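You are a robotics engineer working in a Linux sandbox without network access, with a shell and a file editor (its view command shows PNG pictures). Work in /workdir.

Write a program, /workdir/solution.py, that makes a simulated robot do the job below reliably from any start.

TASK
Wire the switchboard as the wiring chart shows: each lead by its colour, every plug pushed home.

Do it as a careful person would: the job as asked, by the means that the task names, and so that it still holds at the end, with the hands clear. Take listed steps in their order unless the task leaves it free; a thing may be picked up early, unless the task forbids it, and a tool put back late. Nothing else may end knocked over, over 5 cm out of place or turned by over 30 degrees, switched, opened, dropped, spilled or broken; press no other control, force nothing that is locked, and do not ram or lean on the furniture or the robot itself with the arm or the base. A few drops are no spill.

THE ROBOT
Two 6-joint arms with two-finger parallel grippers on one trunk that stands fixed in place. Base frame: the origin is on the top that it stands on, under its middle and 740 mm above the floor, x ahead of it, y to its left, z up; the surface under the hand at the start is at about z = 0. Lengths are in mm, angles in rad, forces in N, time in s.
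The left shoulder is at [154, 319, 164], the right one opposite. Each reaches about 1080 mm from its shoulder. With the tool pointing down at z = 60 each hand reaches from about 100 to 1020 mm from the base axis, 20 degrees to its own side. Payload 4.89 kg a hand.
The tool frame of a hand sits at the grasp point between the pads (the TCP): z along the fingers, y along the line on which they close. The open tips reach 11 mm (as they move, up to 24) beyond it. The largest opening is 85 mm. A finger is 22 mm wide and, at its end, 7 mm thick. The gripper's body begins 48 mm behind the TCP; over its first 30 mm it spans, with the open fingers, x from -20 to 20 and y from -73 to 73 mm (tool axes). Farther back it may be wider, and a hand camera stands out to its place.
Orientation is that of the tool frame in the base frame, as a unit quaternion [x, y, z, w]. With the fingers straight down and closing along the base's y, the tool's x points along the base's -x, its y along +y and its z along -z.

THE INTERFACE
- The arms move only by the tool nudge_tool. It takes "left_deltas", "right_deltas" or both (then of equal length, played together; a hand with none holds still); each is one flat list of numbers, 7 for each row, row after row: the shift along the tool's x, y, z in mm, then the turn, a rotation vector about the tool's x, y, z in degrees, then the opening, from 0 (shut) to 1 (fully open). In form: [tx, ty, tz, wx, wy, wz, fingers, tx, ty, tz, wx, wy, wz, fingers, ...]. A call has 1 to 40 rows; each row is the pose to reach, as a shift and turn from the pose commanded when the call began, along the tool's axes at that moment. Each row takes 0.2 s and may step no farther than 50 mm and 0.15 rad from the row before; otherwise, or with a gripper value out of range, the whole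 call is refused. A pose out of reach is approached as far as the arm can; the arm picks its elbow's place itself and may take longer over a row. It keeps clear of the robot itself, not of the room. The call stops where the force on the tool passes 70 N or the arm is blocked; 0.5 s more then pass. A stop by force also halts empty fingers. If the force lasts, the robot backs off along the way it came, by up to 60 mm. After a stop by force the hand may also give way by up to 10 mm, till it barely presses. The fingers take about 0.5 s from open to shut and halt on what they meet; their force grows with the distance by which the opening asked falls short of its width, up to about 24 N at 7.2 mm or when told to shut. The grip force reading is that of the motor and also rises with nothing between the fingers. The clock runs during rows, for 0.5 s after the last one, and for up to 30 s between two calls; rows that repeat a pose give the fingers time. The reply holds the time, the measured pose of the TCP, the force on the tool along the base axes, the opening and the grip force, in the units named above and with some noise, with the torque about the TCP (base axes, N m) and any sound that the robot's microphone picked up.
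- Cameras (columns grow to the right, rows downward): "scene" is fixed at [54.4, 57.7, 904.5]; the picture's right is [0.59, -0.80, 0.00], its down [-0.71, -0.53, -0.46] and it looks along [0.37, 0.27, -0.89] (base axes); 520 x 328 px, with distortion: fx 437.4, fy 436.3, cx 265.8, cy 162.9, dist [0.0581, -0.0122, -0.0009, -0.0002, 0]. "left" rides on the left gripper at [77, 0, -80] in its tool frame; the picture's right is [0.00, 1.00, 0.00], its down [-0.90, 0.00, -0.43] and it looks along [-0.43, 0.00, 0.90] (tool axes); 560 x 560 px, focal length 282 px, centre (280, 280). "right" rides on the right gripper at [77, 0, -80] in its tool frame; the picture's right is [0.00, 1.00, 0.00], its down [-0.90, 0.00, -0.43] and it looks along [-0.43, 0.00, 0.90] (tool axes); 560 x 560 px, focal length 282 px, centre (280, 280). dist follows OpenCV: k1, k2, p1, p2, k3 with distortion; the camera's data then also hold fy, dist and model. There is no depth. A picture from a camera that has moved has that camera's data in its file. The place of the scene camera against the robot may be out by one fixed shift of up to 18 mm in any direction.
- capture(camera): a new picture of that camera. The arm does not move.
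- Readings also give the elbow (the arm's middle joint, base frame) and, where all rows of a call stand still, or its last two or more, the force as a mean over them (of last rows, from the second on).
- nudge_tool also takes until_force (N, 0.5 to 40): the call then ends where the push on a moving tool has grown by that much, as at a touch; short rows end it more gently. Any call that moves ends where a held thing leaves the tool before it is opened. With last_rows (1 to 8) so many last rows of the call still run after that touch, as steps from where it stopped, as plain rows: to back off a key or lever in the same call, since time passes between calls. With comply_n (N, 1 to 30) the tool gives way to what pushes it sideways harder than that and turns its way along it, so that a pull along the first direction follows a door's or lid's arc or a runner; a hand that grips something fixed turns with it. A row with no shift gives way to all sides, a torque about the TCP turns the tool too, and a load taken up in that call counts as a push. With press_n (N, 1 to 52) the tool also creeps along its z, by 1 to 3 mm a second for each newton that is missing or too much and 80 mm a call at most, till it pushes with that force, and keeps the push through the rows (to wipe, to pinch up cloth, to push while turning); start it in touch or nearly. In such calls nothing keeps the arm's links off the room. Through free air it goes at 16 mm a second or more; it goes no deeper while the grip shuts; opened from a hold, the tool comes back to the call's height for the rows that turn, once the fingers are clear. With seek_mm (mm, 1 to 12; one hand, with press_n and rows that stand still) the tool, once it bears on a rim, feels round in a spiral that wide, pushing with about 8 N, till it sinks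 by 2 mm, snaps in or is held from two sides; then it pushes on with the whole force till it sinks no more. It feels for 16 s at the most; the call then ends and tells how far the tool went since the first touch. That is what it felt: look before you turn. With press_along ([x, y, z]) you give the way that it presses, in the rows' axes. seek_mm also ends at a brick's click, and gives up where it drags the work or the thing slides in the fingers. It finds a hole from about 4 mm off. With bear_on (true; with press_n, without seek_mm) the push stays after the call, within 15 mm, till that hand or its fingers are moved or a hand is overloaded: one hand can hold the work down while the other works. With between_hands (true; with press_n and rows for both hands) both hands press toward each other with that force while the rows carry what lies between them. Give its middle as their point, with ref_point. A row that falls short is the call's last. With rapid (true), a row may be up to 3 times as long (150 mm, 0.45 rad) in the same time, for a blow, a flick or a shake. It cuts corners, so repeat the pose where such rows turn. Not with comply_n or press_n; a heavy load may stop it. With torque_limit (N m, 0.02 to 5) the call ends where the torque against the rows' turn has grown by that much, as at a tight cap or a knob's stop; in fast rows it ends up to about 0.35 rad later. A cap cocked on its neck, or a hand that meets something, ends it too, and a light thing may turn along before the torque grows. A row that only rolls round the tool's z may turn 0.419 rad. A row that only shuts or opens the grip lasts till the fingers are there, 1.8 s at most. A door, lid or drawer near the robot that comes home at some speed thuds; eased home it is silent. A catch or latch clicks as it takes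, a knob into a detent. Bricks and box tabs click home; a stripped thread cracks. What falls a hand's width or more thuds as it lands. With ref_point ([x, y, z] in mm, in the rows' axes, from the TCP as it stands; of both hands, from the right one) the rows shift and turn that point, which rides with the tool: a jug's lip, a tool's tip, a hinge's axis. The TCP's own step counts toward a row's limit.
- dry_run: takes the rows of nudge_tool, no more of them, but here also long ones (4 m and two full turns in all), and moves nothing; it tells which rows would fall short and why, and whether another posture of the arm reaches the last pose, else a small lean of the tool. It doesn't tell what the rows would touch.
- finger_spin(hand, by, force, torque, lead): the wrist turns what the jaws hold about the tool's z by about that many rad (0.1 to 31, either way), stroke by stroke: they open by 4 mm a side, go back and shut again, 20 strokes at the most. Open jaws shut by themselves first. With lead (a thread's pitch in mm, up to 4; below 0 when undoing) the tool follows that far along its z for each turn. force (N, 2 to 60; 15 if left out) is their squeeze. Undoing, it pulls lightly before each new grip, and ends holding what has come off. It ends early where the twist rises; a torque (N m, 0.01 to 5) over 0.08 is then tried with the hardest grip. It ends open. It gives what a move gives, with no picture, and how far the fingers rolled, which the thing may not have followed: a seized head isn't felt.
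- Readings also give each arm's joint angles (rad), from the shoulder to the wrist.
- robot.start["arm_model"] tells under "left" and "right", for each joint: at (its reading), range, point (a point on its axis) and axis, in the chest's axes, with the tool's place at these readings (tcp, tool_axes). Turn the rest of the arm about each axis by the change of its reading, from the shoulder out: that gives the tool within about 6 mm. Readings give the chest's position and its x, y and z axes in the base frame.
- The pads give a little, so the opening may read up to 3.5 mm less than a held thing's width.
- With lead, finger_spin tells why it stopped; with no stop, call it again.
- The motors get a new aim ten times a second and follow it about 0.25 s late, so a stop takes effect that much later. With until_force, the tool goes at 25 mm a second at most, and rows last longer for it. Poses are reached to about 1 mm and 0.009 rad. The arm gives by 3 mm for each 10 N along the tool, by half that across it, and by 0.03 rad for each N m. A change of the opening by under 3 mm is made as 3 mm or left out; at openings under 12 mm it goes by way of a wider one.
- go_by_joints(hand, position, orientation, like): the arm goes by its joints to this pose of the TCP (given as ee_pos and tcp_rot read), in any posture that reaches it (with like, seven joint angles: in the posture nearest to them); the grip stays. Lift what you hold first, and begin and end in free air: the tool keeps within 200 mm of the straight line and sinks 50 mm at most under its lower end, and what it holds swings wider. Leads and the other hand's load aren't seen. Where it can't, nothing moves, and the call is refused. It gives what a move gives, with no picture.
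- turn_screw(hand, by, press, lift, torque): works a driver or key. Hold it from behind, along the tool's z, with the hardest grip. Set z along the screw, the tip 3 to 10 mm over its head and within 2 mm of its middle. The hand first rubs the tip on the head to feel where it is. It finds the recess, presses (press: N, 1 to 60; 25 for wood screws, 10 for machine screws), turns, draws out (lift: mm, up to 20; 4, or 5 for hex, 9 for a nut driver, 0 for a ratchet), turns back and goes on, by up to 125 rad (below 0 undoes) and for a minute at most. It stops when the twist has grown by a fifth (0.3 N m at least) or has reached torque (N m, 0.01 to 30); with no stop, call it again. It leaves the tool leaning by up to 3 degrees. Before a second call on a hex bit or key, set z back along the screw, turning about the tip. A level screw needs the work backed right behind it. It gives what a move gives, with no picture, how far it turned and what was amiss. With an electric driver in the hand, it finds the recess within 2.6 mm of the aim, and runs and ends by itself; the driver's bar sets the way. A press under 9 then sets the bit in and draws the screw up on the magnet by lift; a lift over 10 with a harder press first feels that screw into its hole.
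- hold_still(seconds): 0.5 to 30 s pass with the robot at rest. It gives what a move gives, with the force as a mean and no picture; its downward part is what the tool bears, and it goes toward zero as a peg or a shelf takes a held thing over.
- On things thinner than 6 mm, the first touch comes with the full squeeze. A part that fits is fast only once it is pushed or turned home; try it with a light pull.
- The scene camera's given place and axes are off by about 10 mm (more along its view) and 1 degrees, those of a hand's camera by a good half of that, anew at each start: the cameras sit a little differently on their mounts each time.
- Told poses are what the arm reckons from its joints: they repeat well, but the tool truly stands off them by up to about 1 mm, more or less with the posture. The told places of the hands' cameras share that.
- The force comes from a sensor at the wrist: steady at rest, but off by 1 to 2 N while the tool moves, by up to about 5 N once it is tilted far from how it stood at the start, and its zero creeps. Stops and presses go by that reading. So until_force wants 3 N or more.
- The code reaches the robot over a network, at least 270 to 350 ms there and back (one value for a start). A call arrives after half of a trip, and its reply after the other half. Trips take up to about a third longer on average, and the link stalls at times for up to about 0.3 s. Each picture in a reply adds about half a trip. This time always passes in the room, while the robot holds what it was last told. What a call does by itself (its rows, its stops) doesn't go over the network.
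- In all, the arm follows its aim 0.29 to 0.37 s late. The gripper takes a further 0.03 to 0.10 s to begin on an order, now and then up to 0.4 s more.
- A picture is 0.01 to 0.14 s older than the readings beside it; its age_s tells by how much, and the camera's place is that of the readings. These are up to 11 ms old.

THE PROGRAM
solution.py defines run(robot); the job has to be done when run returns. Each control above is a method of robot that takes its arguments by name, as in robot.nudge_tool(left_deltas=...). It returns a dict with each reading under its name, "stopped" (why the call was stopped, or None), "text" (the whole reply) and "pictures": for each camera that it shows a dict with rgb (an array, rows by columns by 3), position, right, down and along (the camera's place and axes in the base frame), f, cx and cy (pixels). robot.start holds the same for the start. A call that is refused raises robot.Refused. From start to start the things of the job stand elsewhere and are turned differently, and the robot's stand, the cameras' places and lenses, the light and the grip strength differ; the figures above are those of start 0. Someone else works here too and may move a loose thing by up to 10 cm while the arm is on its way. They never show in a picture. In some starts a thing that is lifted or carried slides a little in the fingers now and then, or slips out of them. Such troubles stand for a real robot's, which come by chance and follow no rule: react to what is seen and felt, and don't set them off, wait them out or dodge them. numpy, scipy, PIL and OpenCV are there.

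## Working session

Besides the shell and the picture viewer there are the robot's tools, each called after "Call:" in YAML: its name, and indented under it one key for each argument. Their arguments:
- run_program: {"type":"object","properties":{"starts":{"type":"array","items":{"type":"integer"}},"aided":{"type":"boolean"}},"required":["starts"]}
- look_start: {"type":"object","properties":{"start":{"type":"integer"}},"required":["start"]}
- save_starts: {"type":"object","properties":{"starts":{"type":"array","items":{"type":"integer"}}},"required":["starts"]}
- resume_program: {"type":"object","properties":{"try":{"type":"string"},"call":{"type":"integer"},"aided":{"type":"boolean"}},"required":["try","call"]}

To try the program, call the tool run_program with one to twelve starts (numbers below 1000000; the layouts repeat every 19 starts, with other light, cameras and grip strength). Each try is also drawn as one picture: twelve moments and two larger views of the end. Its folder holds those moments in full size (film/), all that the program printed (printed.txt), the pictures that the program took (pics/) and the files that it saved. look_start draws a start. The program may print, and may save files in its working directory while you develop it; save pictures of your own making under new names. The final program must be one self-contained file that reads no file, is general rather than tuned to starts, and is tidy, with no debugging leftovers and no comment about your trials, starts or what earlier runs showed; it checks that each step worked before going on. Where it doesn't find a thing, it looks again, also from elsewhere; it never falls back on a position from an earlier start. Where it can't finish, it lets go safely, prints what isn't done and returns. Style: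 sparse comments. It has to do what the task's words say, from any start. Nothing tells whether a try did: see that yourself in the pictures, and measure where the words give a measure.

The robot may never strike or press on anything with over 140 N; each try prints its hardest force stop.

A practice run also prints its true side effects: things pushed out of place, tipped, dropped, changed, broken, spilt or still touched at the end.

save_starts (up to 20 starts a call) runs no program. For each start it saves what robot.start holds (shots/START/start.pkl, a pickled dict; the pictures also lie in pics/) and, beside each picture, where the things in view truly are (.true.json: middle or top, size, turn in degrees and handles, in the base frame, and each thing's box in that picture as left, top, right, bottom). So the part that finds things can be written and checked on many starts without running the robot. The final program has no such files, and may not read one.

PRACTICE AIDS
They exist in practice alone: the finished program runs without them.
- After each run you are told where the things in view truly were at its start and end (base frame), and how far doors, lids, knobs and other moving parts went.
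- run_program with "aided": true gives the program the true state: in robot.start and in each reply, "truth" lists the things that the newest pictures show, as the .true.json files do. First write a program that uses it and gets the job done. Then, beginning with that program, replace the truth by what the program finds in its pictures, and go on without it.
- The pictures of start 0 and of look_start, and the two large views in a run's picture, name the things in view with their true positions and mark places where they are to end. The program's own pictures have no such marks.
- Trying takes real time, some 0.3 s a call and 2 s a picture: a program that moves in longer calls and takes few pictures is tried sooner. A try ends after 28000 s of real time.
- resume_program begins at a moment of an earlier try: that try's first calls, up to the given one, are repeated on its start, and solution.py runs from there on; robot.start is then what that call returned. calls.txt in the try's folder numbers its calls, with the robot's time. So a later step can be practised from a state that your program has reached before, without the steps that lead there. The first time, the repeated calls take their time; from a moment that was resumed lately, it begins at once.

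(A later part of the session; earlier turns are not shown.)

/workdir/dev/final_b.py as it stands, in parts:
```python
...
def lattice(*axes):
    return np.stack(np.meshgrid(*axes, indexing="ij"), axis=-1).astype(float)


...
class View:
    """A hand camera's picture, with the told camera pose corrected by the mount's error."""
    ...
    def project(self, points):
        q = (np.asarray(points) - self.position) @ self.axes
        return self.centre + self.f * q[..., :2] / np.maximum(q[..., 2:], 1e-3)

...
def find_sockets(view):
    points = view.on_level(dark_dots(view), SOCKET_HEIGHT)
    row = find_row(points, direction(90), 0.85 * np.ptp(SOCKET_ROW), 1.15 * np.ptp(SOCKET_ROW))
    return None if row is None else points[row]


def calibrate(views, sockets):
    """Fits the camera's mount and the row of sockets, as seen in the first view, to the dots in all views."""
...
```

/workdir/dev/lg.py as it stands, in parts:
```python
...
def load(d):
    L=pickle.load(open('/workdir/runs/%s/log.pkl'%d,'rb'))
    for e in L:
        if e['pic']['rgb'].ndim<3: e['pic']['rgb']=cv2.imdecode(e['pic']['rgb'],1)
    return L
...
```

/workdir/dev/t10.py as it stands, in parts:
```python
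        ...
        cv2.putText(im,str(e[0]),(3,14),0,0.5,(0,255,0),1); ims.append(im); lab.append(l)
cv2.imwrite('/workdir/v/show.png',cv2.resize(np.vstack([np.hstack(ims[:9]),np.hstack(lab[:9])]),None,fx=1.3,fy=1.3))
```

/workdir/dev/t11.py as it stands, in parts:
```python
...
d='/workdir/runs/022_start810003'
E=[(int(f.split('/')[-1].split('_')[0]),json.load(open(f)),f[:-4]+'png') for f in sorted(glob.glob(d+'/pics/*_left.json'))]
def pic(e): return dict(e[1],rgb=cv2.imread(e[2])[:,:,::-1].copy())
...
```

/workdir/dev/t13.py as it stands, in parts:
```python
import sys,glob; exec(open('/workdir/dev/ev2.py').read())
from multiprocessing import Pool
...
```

Call:
run_program:
  starts: [820009,820010,820011,820012,820013,820014,820015,820016,820017,820018]

```text
start 820009: the program ran to its end; ended at 582 s after 401 calls; force stops 0; side effects: none; picture: runs/030_start820009/film.png
truly, at the start (base frame, mm): brown lead middle [240.0, 91.0, 6.0]; brown plug middle [265.0, 167.0, 10.0], turned -43.0 degrees; brown plug middle [318.0, 117.0, 6.0], turned -47.0 degrees; red lead middle [256.0, 380.0, 3.0]; red plug middle [334.0, 396.0, 6.0], turned -104.0 degrees; red plug middle [318.0, 330.0, 6.0], turned -103.0 degrees; yellow lead middle [285.0, 201.0, 3.0]; yellow plug middle [348.0, 251.0, 6.0], turned -77.0 degrees; yellow plug middle [363.0, 184.0, 6.0], turned -77.0 degrees; blue lead middle [233.0, 199.0, 2.0]; blue plug middle [328.0, 442.0, 6.0], turned -82.0 degrees; blue plug middle [395.0, -3.0, 6.0], turned -82.0 degrees; pump plunger middle [430.0, -95.0, 60.0], turned -90.0 degrees; wiring chart middle [633.0, 250.0, 132.0], turned -91.0 degrees; pump barrel middle [360.0, -95.0, 52.0], turned -90.0 degrees; dip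 tube middle [285.0, -95.0, 57.0], turned -90.0 degrees
truly, at the end (base frame, mm): brown lead middle [349.0, 401.0, 27.0]; brown plug middle [417.0, 460.0, 36.0], turned -90.0 degrees; brown plug middle [417.0, 340.0, 36.0], turned -90.0 degrees; red lead middle [345.0, 255.0, 29.0]; red plug middle [417.0, 290.0, 36.0], turned -90.0 degrees; red plug middle [417.0, 220.0, 36.0], turned -90.0 degrees; yellow lead middle [345.0, 135.0, 29.0]; yellow plug middle [417.0, 170.0, 36.0], turned -90.0 degrees; yellow plug middle [417.0, 100.0, 36.0], turned -91.0 degrees; blue lead middle [271.0, 215.0, 10.0]; blue plug middle [417.0, 410.0, 36.0], turned -90.0 degrees; blue plug middle [417.0, 50.0, 36.0], turned -90.0 degrees; dip tube middle [285.0, -95.0, 57.0], turned -90.0 degrees; pump barrel middle [360.0, -95.0, 52.0], turned -90.0 degrees; pump plunger middle [430.0, -95.0, 60.0], turned -90.0 degrees; starch bottle middle [310.0, -245.0, 64.0], turned -90.0 degrees

start 820010: the program ran to its end; ended at 594 s after 407 calls; force stops 0; side effects: none; picture: runs/030_start820010/film.png
truly, at the start (base frame, mm): brown lead middle [259.0, 173.0, 3.0]; brown plug middle [338.0, 185.0, 6.0], turned -107.0 degrees; brown plug middle [319.0, 120.0, 6.0], turned -107.0 degrees; red lead middle [291.0, 388.0, 3.0]; red plug middle [370.0, 393.0, 6.0], turned -112.0 degrees; red plug middle [345.0, 330.0, 6.0], turned -112.0 degrees; yellow lead middle [284.0, 267.0, 3.0]; yellow plug middle [360.0, 290.0, 6.0], turned -98.0 degrees; yellow plug middle [351.0, 223.0, 6.0], turned -98.0 degrees; blue lead middle [205.0, 232.0, 2.0]; blue plug middle [337.0, 455.0, 6.0], turned -91.0 degrees; blue plug middle [328.0, 5.0, 6.0], turned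 -91.0 degrees; pump plunger middle [430.0, -95.0, 60.0], turned -90.0 degrees; pump barrel middle [360.0, -95.0, 52.0], turned -90.0 degrees; dip tube middle [285.0, -95.0, 57.0], turned -90.0 degrees; wiring chart middle [643.0, 227.0, 132.0], turned -90.0 degrees
truly, at the end (base frame, mm): brown lead middle [349.0, 401.0, 27.0]; brown plug middle [417.0, 340.0, 36.0], turned -90.0 degrees; red lead middle [345.0, 254.0, 28.0]; red plug middle [417.0, 290.0, 36.0], turned -90.0 degrees; red plug middle [417.0, 220.0, 36.0], turned -90.0 degrees; yellow lead middle [345.0, 134.0, 29.0]; yellow plug middle [417.0, 170.0, 36.0], turned -90.0 degrees; yellow plug middle [417.0, 100.0, 36.0], turned -90.0 degrees; blue lead middle [266.0, 230.0, 10.0]; blue plug middle [417.0, 410.0, 36.0], turned -90.0 degrees; blue plug middle [417.0, 50.0, 36.0], turned -90.0 degrees; dip tube middle [285.0, -95.0, 57.0], turned -90.0 degrees; pump barrel middle [360.0, -95.0, 52.0], turned -90.0 degrees; pump plunger middle [430.0, -95.0, 60.0], turned -90.0 degrees; leaflet middle [629.0, -265.0, 133.0], turned -90.0 degrees; starch bottle middle [310.0, -245.0, 64.0], turned -90.0 degrees

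start 820011: the program ran to its end; ended at 572 s after 413 calls; force stops 0; side effects: none; picture: runs/030_start820011/film.png
truly, at the start (base frame, mm): brown lead middle [318.0, 117.0, 3.0]; brown plug middle [386.0, 159.0, 6.0], turned -84.0 degrees; brown plug middle [393.0, 91.0, 6.0], turned -84.0 degrees; red lead middle [285.0, 429.0, 5.0]; red plug middle [360.0, 415.0, 6.0], turned -127.0 degrees; red plug middle [326.0, 359.0, 6.0], turned -126.0 degrees; yellow lead middle [311.0, 254.0, 3.0]; yellow plug middle [374.0, 304.0, 6.0], turned -77.0 degrees; yellow plug middle [389.0, 238.0, 6.0], turned -77.0 degrees; blue lead middle [250.0, 241.0, 3.0]; blue plug middle [363.0, 469.0, 7.0], turned -84.0 degrees; blue plug middle [393.0, 14.0, 6.0], turned -90.0 degrees; pump plunger middle [430.0, -95.0, 60.0], turned -90.0 degrees; pump barrel middle [360.0, -95.0, 52.0], turned -90.0 degrees; dip tube middle [285.0, -95.0, 57.0], turned -90.0 degrees; starch bottle middle [310.0, -245.0, 64.0], turned -90.0 degrees
truly, at the end (base frame, mm): brown lead middle [349.0, 401.0, 27.0]; brown plug middle [417.0, 460.0, 36.0], turned -89.0 degrees; brown plug middle [417.0, 340.0, 36.0], turned -90.0 degrees; red lead middle [346.0, 255.0, 26.0]; red plug middle [417.0, 290.0, 36.0], turned -90.0 degrees; red plug middle [417.0, 220.0, 36.0], turned -90.0 degrees; yellow lead middle [345.0, 135.0, 30.0]; yellow plug middle [417.0, 170.0, 36.0], turned -90.0 degrees; yellow plug middle [417.0, 100.0, 36.0], turned -91.0 degrees; blue lead middle [269.0, 232.0, 11.0]; blue plug middle [417.0, 410.0, 36.0], turned -90.0 degrees; blue plug middle [417.0, 50.0, 36.0], turned -90.0 degrees; dip tube middle [285.0, -95.0, 57.0], turned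 -90.0 degrees; pump barrel middle [360.0, -95.0, 52.0], turned -90.0 degrees; pump plunger middle [430.0, -95.0, 60.0], turned -90.0 degrees; starch bottle middle [310.0, -245.0, 64.0], turned -90.0 degrees

start 820012: the program ran to its end; ended at 591 s after 406 calls; force stops 0; side effects: none; picture: runs/030_start820012/film.png
truly, at the start (base frame, mm): brown lead middle [284.0, 112.0, 3.0]; brown plug middle [355.0, 148.0, 6.0], turned -88.0 degrees; brown plug middle [357.0, 80.0, 6.0], turned -88.0 degrees; red lead middle [309.0, 390.0, 3.0]; red plug middle [388.0, 399.0, 6.0], turned -109.0 degrees; red plug middle [366.0, 335.0, 6.0], turned -109.0 degrees; yellow lead middle [265.0, 257.0, 3.0]; yellow plug middle [338.0, 289.0, 6.0], turned -91.0 degrees; yellow plug middle [337.0, 221.0, 6.0], turned -91.0 degrees; blue lead middle [238.0, 267.0, 2.0]; blue plug middle [390.0, 477.0, 6.0], turned -96.0 degrees; blue plug middle [340.0, 29.0, 6.0], turned -96.0 degrees; pump plunger middle [430.0, -95.0, 60.0], turned -90.0 degrees; pump barrel middle [360.0, -95.0, 52.0], turned -90.0 degrees; dip tube middle [285.0, -95.0, 57.0], turned -90.0 degrees; starch bottle middle [310.0, -245.0, 64.0], turned -90.0 degrees
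truly, at the end (base frame, mm): brown lead middle [349.0, 400.0, 27.0]; brown plug middle [417.0, 340.0, 36.0], turned -90.0 degrees; red lead middle [345.0, 254.0, 28.0]; red plug middle [417.0, 290.0, 36.0], turned -91.0 degrees; red plug middle [417.0, 220.0, 36.0], turned -90.0 degrees; yellow lead middle [345.0, 134.0, 28.0]; yellow plug middle [417.0, 170.0, 36.0], turned -89.0 degrees; yellow plug middle [417.0, 100.0, 36.0], turned -90.0 degrees; blue lead middle [268.0, 242.0, 10.0]; blue plug middle [417.0, 410.0, 36.0], turned -90.0 degrees; blue plug middle [417.0, 50.0, 36.0], turned -90.0 degrees; dip tube middle [285.0, -95.0, 57.0], turned -90.0 degrees; pump barrel middle [360.0, -95.0, 52.0], turned -90.0 degrees; pump plunger middle [430.0, -95.0, 60.0], turned -90.0 degrees; starch bottle middle [310.0, -245.0, 64.0], turned -90.0 degrees; thumb button middle [210.0, -185.0, 14.0], turned -90.0 degrees

start 820013: the program ran to its end; ended at 555 s after 406 calls; force stops 0; side effects: none; picture: runs/030_start820013/film.png
truly, at the start (base frame, mm): brown lead middle [304.0, 150.0, 3.0]; brown plug middle [384.0, 155.0, 6.0], turned -112.0 degrees; brown plug middle [359.0, 92.0, 6.0], turned -111.0 degrees; red lead middle [283.0, 368.0, 3.0]; red plug middle [327.0, 434.0, 6.0], turned -59.0 degrees; red plug middle [362.0, 376.0, 6.0], turned -59.0 degrees; yellow lead middle [277.0, 247.0, 3.0]; yellow plug middle [341.0, 295.0, 6.0], turned -78.0 degrees; yellow plug middle [354.0, 229.0, 6.0], turned -78.0 degrees; blue lead middle [233.0, 273.0, 2.0]; blue plug middle [392.0, 477.0, 6.0], turned -98.0 degrees; blue plug middle [327.0, 32.0, 6.0], turned -98.0 degrees; pump plunger middle [430.0, -95.0, 60.0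], turned -90.0 degrees; pump barrel middle [360.0, -95.0, 52.0], turned -90.0 degrees; wiring chart middle [640.0, 275.0, 132.0], turned -90.0 degrees; dip tube middle [285.0, -95.0, 57.0], turned -90.0 degrees
truly, at the end (base frame, mm): brown lead middle [349.0, 401.0, 27.0]; brown plug middle [417.0, 460.0, 36.0], turned -90.0 degrees; brown plug middle [417.0, 340.0, 36.0], turned -90.0 degrees; red lead middle [345.0, 254.0, 29.0]; red plug middle [417.0, 290.0, 36.0], turned -90.0 degrees; red plug middle [417.0, 220.0, 36.0], turned -91.0 degrees; yellow lead middle [345.0, 134.0, 29.0]; yellow plug middle [417.0, 170.0, 36.0], turned -90.0 degrees; yellow plug middle [417.0, 100.0, 36.0], turned -90.0 degrees; blue lead middle [267.0, 239.0, 10.0]; blue plug middle [417.0, 410.0, 36.0], turned -89.0 degrees; blue plug middle [417.0, 50.0, 36.0], turned -90.0 degrees; dip tube middle [285.0, -95.0, 57.0], turned -90.0 degrees; pump barrel middle [360.0, -95.0, 52.0], turned -90.0 degrees; pump plunger middle [430.0, -95.0, 60.0], turned -90.0 degrees; starch bottle middle [310.0, -245.0, 64.0], turned -90.0 degrees

start 820014: the program ran to its end; ended at 572 s after 401 calls; force stops 0; side effects: none; picture: runs/030_start820014/film.png
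truly, at the start (base frame, mm): brown lead middle [231.0, 122.0, 5.0]; brown plug middle [278.0, 184.0, 6.0], turned -63.0 degrees; brown plug middle [312.0, 128.0, 6.0], turned -63.0 degrees; red lead middle [283.0, 388.0, 3.0]; red plug middle [360.0, 386.0, 6.0], turned -115.0 degrees; red plug middle [339.0, 335.0, 6.0], turned -109.0 degrees; yellow lead middle [295.0, 226.0, 3.0]; yellow plug middle [367.0, 249.0, 6.0], turned -91.0 degrees; yellow plug middle [366.0, 181.0, 6.0], turned -91.0 degrees; blue lead middle [233.0, 310.0, 3.0]; blue plug middle [397.0, 519.0, 6.0], turned -93.0 degrees; blue plug middle [335.0, 68.0, 6.0], turned -101.0 degrees; pump plunger middle [430.0, -95.0, 60.0], turned -90.0 degrees; pump barrel middle [360.0, -95.0, 52.0], turned -90.0 degrees; dip tube middle [285.0, -95.0, 57.0], turned -90.0 degrees; wiring chart middle [638.0, 255.0, 132.0], turned -90.0 degrees
truly, at the end (base frame, mm): brown lead middle [350.0, 402.0, 25.0]; brown plug middle [417.0, 340.0, 36.0], turned -90.0 degrees; red lead middle [345.0, 255.0, 28.0]; red plug middle [417.0, 290.0, 36.0], turned -90.0 degrees; red plug middle [417.0, 220.0, 36.0], turned -90.0 degrees; yellow lead middle [346.0, 144.0, 28.0]; yellow plug middle [417.0, 170.0, 36.0], turned -90.0 degrees; yellow plug middle [417.0, 100.0, 36.0], turned -90.0 degrees; blue lead middle [267.0, 239.0, 10.0]; blue plug middle [417.0, 410.0, 36.0], turned -91.0 degrees; blue plug middle [417.0, 50.0, 36.0], turned -90.0 degrees; dip tube middle [285.0, -95.0, 57.0], turned -90.0 degrees; pump barrel middle [360.0, -95.0, 52.0], turned -90.0 degrees; pump plunger middle [430.0, -95.0, 60.0], turned -90.0 degrees; leaflet middle [629.0, -265.0, 133.0], turned -90.0 degrees; starch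 bottle middle [310.0, -245.0, 64.0], turned -90.0 degrees

start 820015: the program ran to its end; ended at 605 s after 399 calls; force stops 0; side effects: none; picture: runs/030_start820015/film.png
truly, at the start (base frame, mm): brown lead middle [232.0, 207.0, 4.0]; brown plug middle [303.0, 244.0, 7.0], turned -87.0 degrees; brown plug middle [307.0, 176.0, 6.0], turned -87.0 degrees; red lead middle [287.0, 406.0, 3.0]; red plug middle [366.0, 415.0, 6.0], turned -109.0 degrees; red plug middle [344.0, 350.0, 6.0], turned -109.0 degrees; yellow lead middle [286.0, 229.0, 3.0]; yellow plug middle [344.0, 283.0, 6.0], turned -72.0 degrees; yellow plug middle [365.0, 218.0, 6.0], turned -72.0 degrees; blue lead middle [212.0, 294.0, 2.0]; blue plug middle [340.0, 518.0, 6.0], turned -90.0 degrees; blue plug middle [340.0, 68.0, 6.0], turned -90.0 degrees; pump plunger middle [430.0, -95.0, 60.0], turned -90.0 degrees; pump barrel middle [360.0, -95.0, 52.0], turned -90.0 degrees; dip tube middle [285.0, -95.0, 57.0], turned -90.0 degrees; wiring chart middle [638.0, 273.0, 132.0], turned -89.0 degrees
truly, at the end (base frame, mm): brown lead middle [349.0, 401.0, 26.0]; brown plug middle [417.0, 460.0, 36.0], turned -90.0 degrees; brown plug middle [417.0, 340.0, 36.0], turned -90.0 degrees; red lead middle [345.0, 254.0, 28.0]; red plug middle [417.0, 290.0, 36.0], turned -90.0 degrees; red plug middle [417.0, 220.0, 36.0], turned -90.0 degrees; yellow lead middle [345.0, 134.0, 28.0]; yellow plug middle [417.0, 170.0, 36.0], turned -90.0 degrees; yellow plug middle [417.0, 100.0, 36.0], turned -91.0 degrees; blue lead middle [267.0, 241.0, 10.0]; blue plug middle [417.0, 410.0, 36.0], turned -90.0 degrees; blue plug middle [417.0, 50.0, 36.0], turned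 -90.0 degrees; dip tube middle [285.0, -95.0, 57.0], turned -90.0 degrees; pump barrel middle [360.0, -95.0, 52.0], turned -90.0 degrees; pump plunger middle [430.0, -95.0, 60.0], turned -90.0 degrees; leaflet middle [629.0, -265.0, 133.0], turned -90.0 degrees

start 820016: the program ran to its end; ended at 586 s after 416 calls; force stops 0; side effects: none; picture: runs/030_start820016/film.png
truly, at the start (base frame, mm): brown lead middle [280.0, 122.0, 3.0]; brown plug middle [358.0, 142.0, 6.0], turned -100.0 degrees; brown plug middle [346.0, 75.0, 6.0], turned -100.0 degrees; red lead middle [269.0, 350.0, 3.0]; red plug middle [340.0, 384.0, 6.0], turned -90.0 degrees; red plug middle [341.0, 316.0, 6.0], turned -90.0 degrees; yellow lead middle [257.0, 226.0, 3.0]; yellow plug middle [322.0, 272.0, 6.0], turned -80.0 degrees; yellow plug middle [334.0, 205.0, 6.0], turned -80.0 degrees; blue lead middle [239.0, 269.0, 2.0]; blue plug middle [368.0, 493.0, 6.0], turned -90.0 degrees; blue plug middle [367.0, 43.0, 6.0], turned -90.0 degrees; pump plunger middle [430.0, -95.0, 60.0], turned -90.0 degrees; pump barrel middle [360.0, -95.0, 52.0], turned -90.0 degrees; dip tube middle [285.0, -95.0, 57.0], turned -90.0 degrees; starch bottle middle [310.0, -245.0, 64.0], turned -90.0 degrees
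truly, at the end (base frame, mm): brown lead middle [349.0, 401.0, 26.0]; brown plug middle [417.0, 340.0, 36.0], turned -90.0 degrees; red lead middle [345.0, 254.0, 29.0]; red plug middle [417.0, 290.0, 36.0], turned -90.0 degrees; red plug middle [417.0, 220.0, 36.0], turned -90.0 degrees; yellow lead middle [345.0, 134.0, 26.0]; yellow plug middle [417.0, 170.0, 36.0], turned -90.0 degrees; yellow plug middle [417.0, 100.0, 36.0], turned -90.0 degrees; blue lead middle [267.0, 240.0, 10.0]; blue plug middle [417.0, 410.0, 36.0], turned -90.0 degrees; blue plug middle [417.0, 50.0, 36.0], turned -90.0 degrees; dip tube middle [285.0, -95.0, 57.0], turned -90.0 degrees; pump barrel middle [360.0, -95.0, 52.0], turned -90.0 degrees; pump plunger middle [430.0, -95.0, 60.0], turned -90.0 degrees; starch bottle middle [310.0, -245.0, 64.0], turned -90.0 degrees; spray head middle [445.0, -300.0, 25.0], turned -90.0 degrees

start 820017: the program ran to its end; ended at 613 s after 411 calls; force stops 0; side effects: none; picture: runs/030_start820017/film.png
truly, at the start (base frame, mm): brown lead middle [302.0, 97.0, 3.0]; brown plug middle [351.0, 157.0, 6.0], turned -60.0 degrees; brown plug middle [385.0, 98.0, 6.0], turned -60.0 degrees; red lead middle [263.0, 395.0, 3.0]; red plug middle [342.0, 392.0, 6.0], turned -118.0 degrees; red plug middle [310.0, 331.0, 6.0], turned -118.0 degrees; yellow lead middle [304.0, 280.0, 3.0]; yellow plug middle [381.0, 300.0, 6.0], turned -101.0 degrees; yellow plug middle [368.0, 234.0, 6.0], turned -101.0 degrees; blue lead middle [229.0, 292.0, 2.0]; blue plug middle [371.0, 508.0, 6.0], turned -94.0 degrees; blue plug middle [342.0, 59.0, 6.0], turned -94.0 degrees; pump plunger middle [430.0, -95.0, 60.0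], turned -90.0 degrees; pump barrel middle [360.0, -95.0, 52.0], turned -90.0 degrees; dip tube middle [285.0, -95.0, 57.0], turned -90.0 degrees; wiring chart middle [637.0, 189.0, 132.0], turned -89.0 degrees
truly, at the end (base frame, mm): brown lead middle [349.0, 404.0, 27.0]; brown plug middle [417.0, 340.0, 36.0], turned -90.0 degrees; red lead middle [345.0, 254.0, 30.0]; red plug middle [417.0, 290.0, 36.0], turned -89.0 degrees; red plug middle [417.0, 220.0, 36.0], turned -90.0 degrees; yellow lead middle [346.0, 134.0, 26.0]; yellow plug middle [417.0, 170.0, 36.0], turned -90.0 degrees; yellow plug middle [417.0, 100.0, 36.0], turned -90.0 degrees; blue lead middle [267.0, 239.0, 10.0]; blue plug middle [417.0, 410.0, 36.0], turned -89.0 degrees; blue plug middle [417.0, 50.0, 36.0], turned -90.0 degrees; dip tube middle [285.0, -95.0, 57.0], turned -90.0 degrees; pump barrel middle [360.0, -95.0, 52.0], turned -90.0 degrees; pump plunger middle [430.0, -95.0, 60.0], turned -90.0 degrees; starch bottle middle [310.0, -245.0, 64.0], turned -90.0 degrees; spray head middle [445.0, -300.0, 25.0], turned -90.0 degrees

start 820018: the program ran to its end; ended at 557 s after 404 calls; force stops 0; side effects: none; picture: runs/030_start820018/film.png
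truly, at the start (base frame, mm): brown lead middle [232.0, 152.0, 3.0]; brown plug middle [301.0, 193.0, 6.0], turned -83.0 degrees; brown plug middle [308.0, 126.0, 6.0], turned -85.0 degrees; red lead middle [263.0, 385.0, 3.0]; red plug middle [342.0, 386.0, 6.0], turned -115.0 degrees; red plug middle [314.0, 324.0, 6.0], turned -115.0 degrees; yellow lead middle [297.0, 209.0, 3.0]; yellow plug middle [354.0, 265.0, 6.0], turned -71.0 degrees; yellow plug middle [377.0, 201.0, 6.0], turned -71.0 degrees; blue lead middle [205.0, 235.0, 2.0]; blue plug middle [360.0, 442.0, 6.0], turned -97.0 degrees; blue plug middle [303.0, -4.0, 6.0], turned -97.0 degrees; pump barrel middle [360.0, -95.0, 52.0], turned -90.0 degrees; pump plunger middle [430.0, -95.0, 60.0], turned -90.0 degrees; dip tube middle [285.0, -95.0, 57.0], turned -90.0 degrees; wiring chart middle [638.0, 255.0, 132.0], turned -90.0 degrees
truly, at the end (base frame, mm): brown lead middle [349.0, 401.0, 27.0]; brown plug middle [417.0, 340.0, 36.0], turned -90.0 degrees; red lead middle [345.0, 254.0, 29.0]; red plug middle [417.0, 290.0, 36.0], turned -90.0 degrees; red plug middle [417.0, 220.0, 36.0], turned -90.0 degrees; yellow lead middle [345.0, 134.0, 29.0]; yellow plug middle [417.0, 170.0, 36.0], turned -90.0 degrees; yellow plug middle [417.0, 100.0, 36.0], turned -90.0 degrees; blue lead middle [266.0, 233.0, 10.0]; blue plug middle [417.0, 410.0, 36.0], turned -90.0 degrees; blue plug middle [417.0, 50.0, 36.0], turned -90.0 degrees; dip tube middle [285.0, -95.0, 57.0], turned -90.0 degrees; pump barrel middle [360.0, -95.0, 52.0], turned -90.0 degrees; pump plunger middle [430.0, -95.0, 60.0], turned -90.0 degrees; starch bottle middle [310.0, -245.0, 64.0], turned -90.0 degrees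; spray head middle [445.0, -300.0, 25.0], turned -90.0 degrees
```

```bash
cd /workdir; for d in runs/029_* runs/030_*; do printf "%s:%s " ${d##*start} "$(wc -c < $d/printed.txt)"; done; echo; cat runs/030_start820018/printed.txt; cat > dev/endcheck.py <<'EOF'
import sys,glob,json; exec(open('/workdir/dev/ev2.py').read())
rows=[]
for d in sorted(glob.glob('/workdir/runs/029_*')+glob.glob('/workdir/runs/030_*')):
    E=[(json.load(open(f)),f[:-4]+'png') for f in sorted(glob.glob(d+'/pics/*_left.json'),key=lambda f:int(f.split('/')[-1].split('_')[0]))]
    pic=lambda e: dict(e[0],rgb=cv2.imread(e[1])[:,:,::-1].copy())
    cal=[View(pic(e),np.zeros(6)) for e in E[1:8]]; mount,S=calibrate(cal,find_sockets(cal[0]))
    views=[View(pic(e),mount) for e in E[-3:]]
    tiles=[]
    for s in S:
        v=min(views,key=lambda v:abs(v.position[1]-s[1])+0.5*abs(v.position[0]-330))
        g=lattice(np.arange(10,-46,-0.5),np.arange(22,-22,-0.5),[0])[:,:,0]+s
        px=v.project(g).astype(np.float32); tiles.append(cv2.remap(v.rgb[:,:,::-1].copy(),px[...,0],px[...,1],cv2.INTER_CUBIC))
    r=np.hstack(tiles); cv2.putText(r,d[-6:],(2,108),0,0.5,(0,255,0),1); rows.append(cv2.copyMakeBorder(r,0,3,0,8,cv2.BORDER_CONSTANT))
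rows+=[np.zeros_like(rows[0])]*(20-len(rows))
cv2.imwrite('/workdir/v/show.png',np.hstack([np.vstack(rows[:10]),np.vstack(rows[10:])]))
EOF
python3 dev/endcheck.py; cmp solution.py dev/final_b.py && echo same
```

```text
820000:0 820001:0 820002:0 820003:0 820004:0 820005:0 820006:0 820007:0 820008:0 820009:0 820010:0 820011:0 820012:0 820013:0 820014:0 820015:0 820016:0 820017:0 820018:0 
same
```

View /workdir/v/show.png

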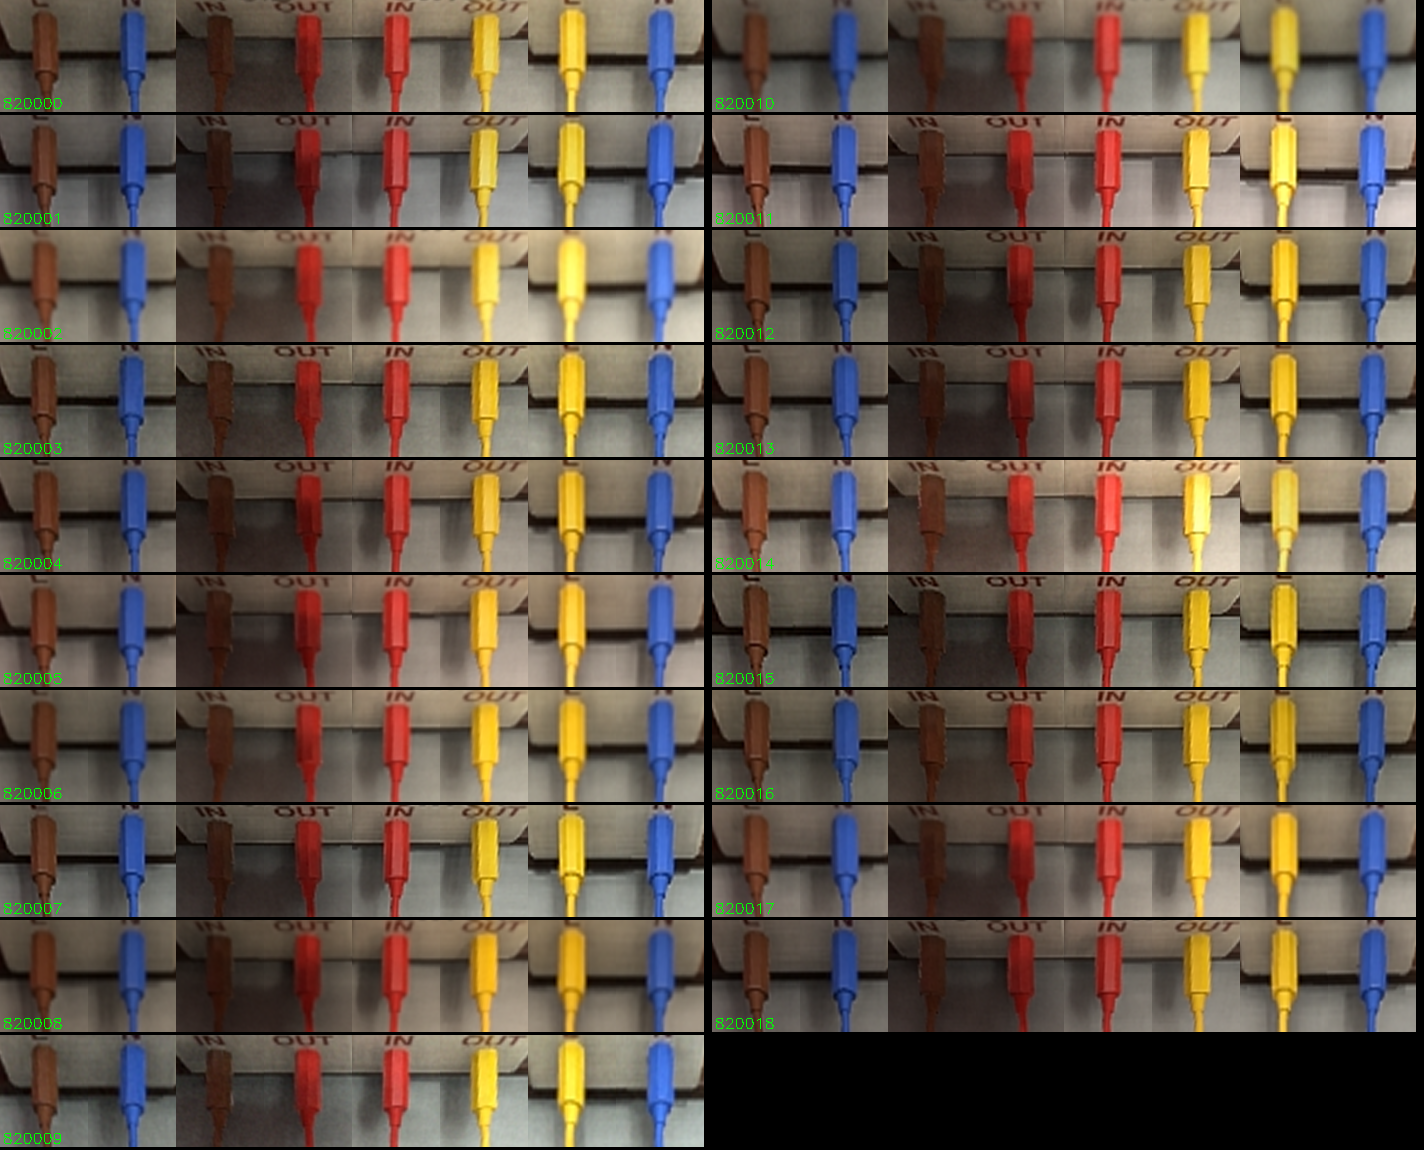

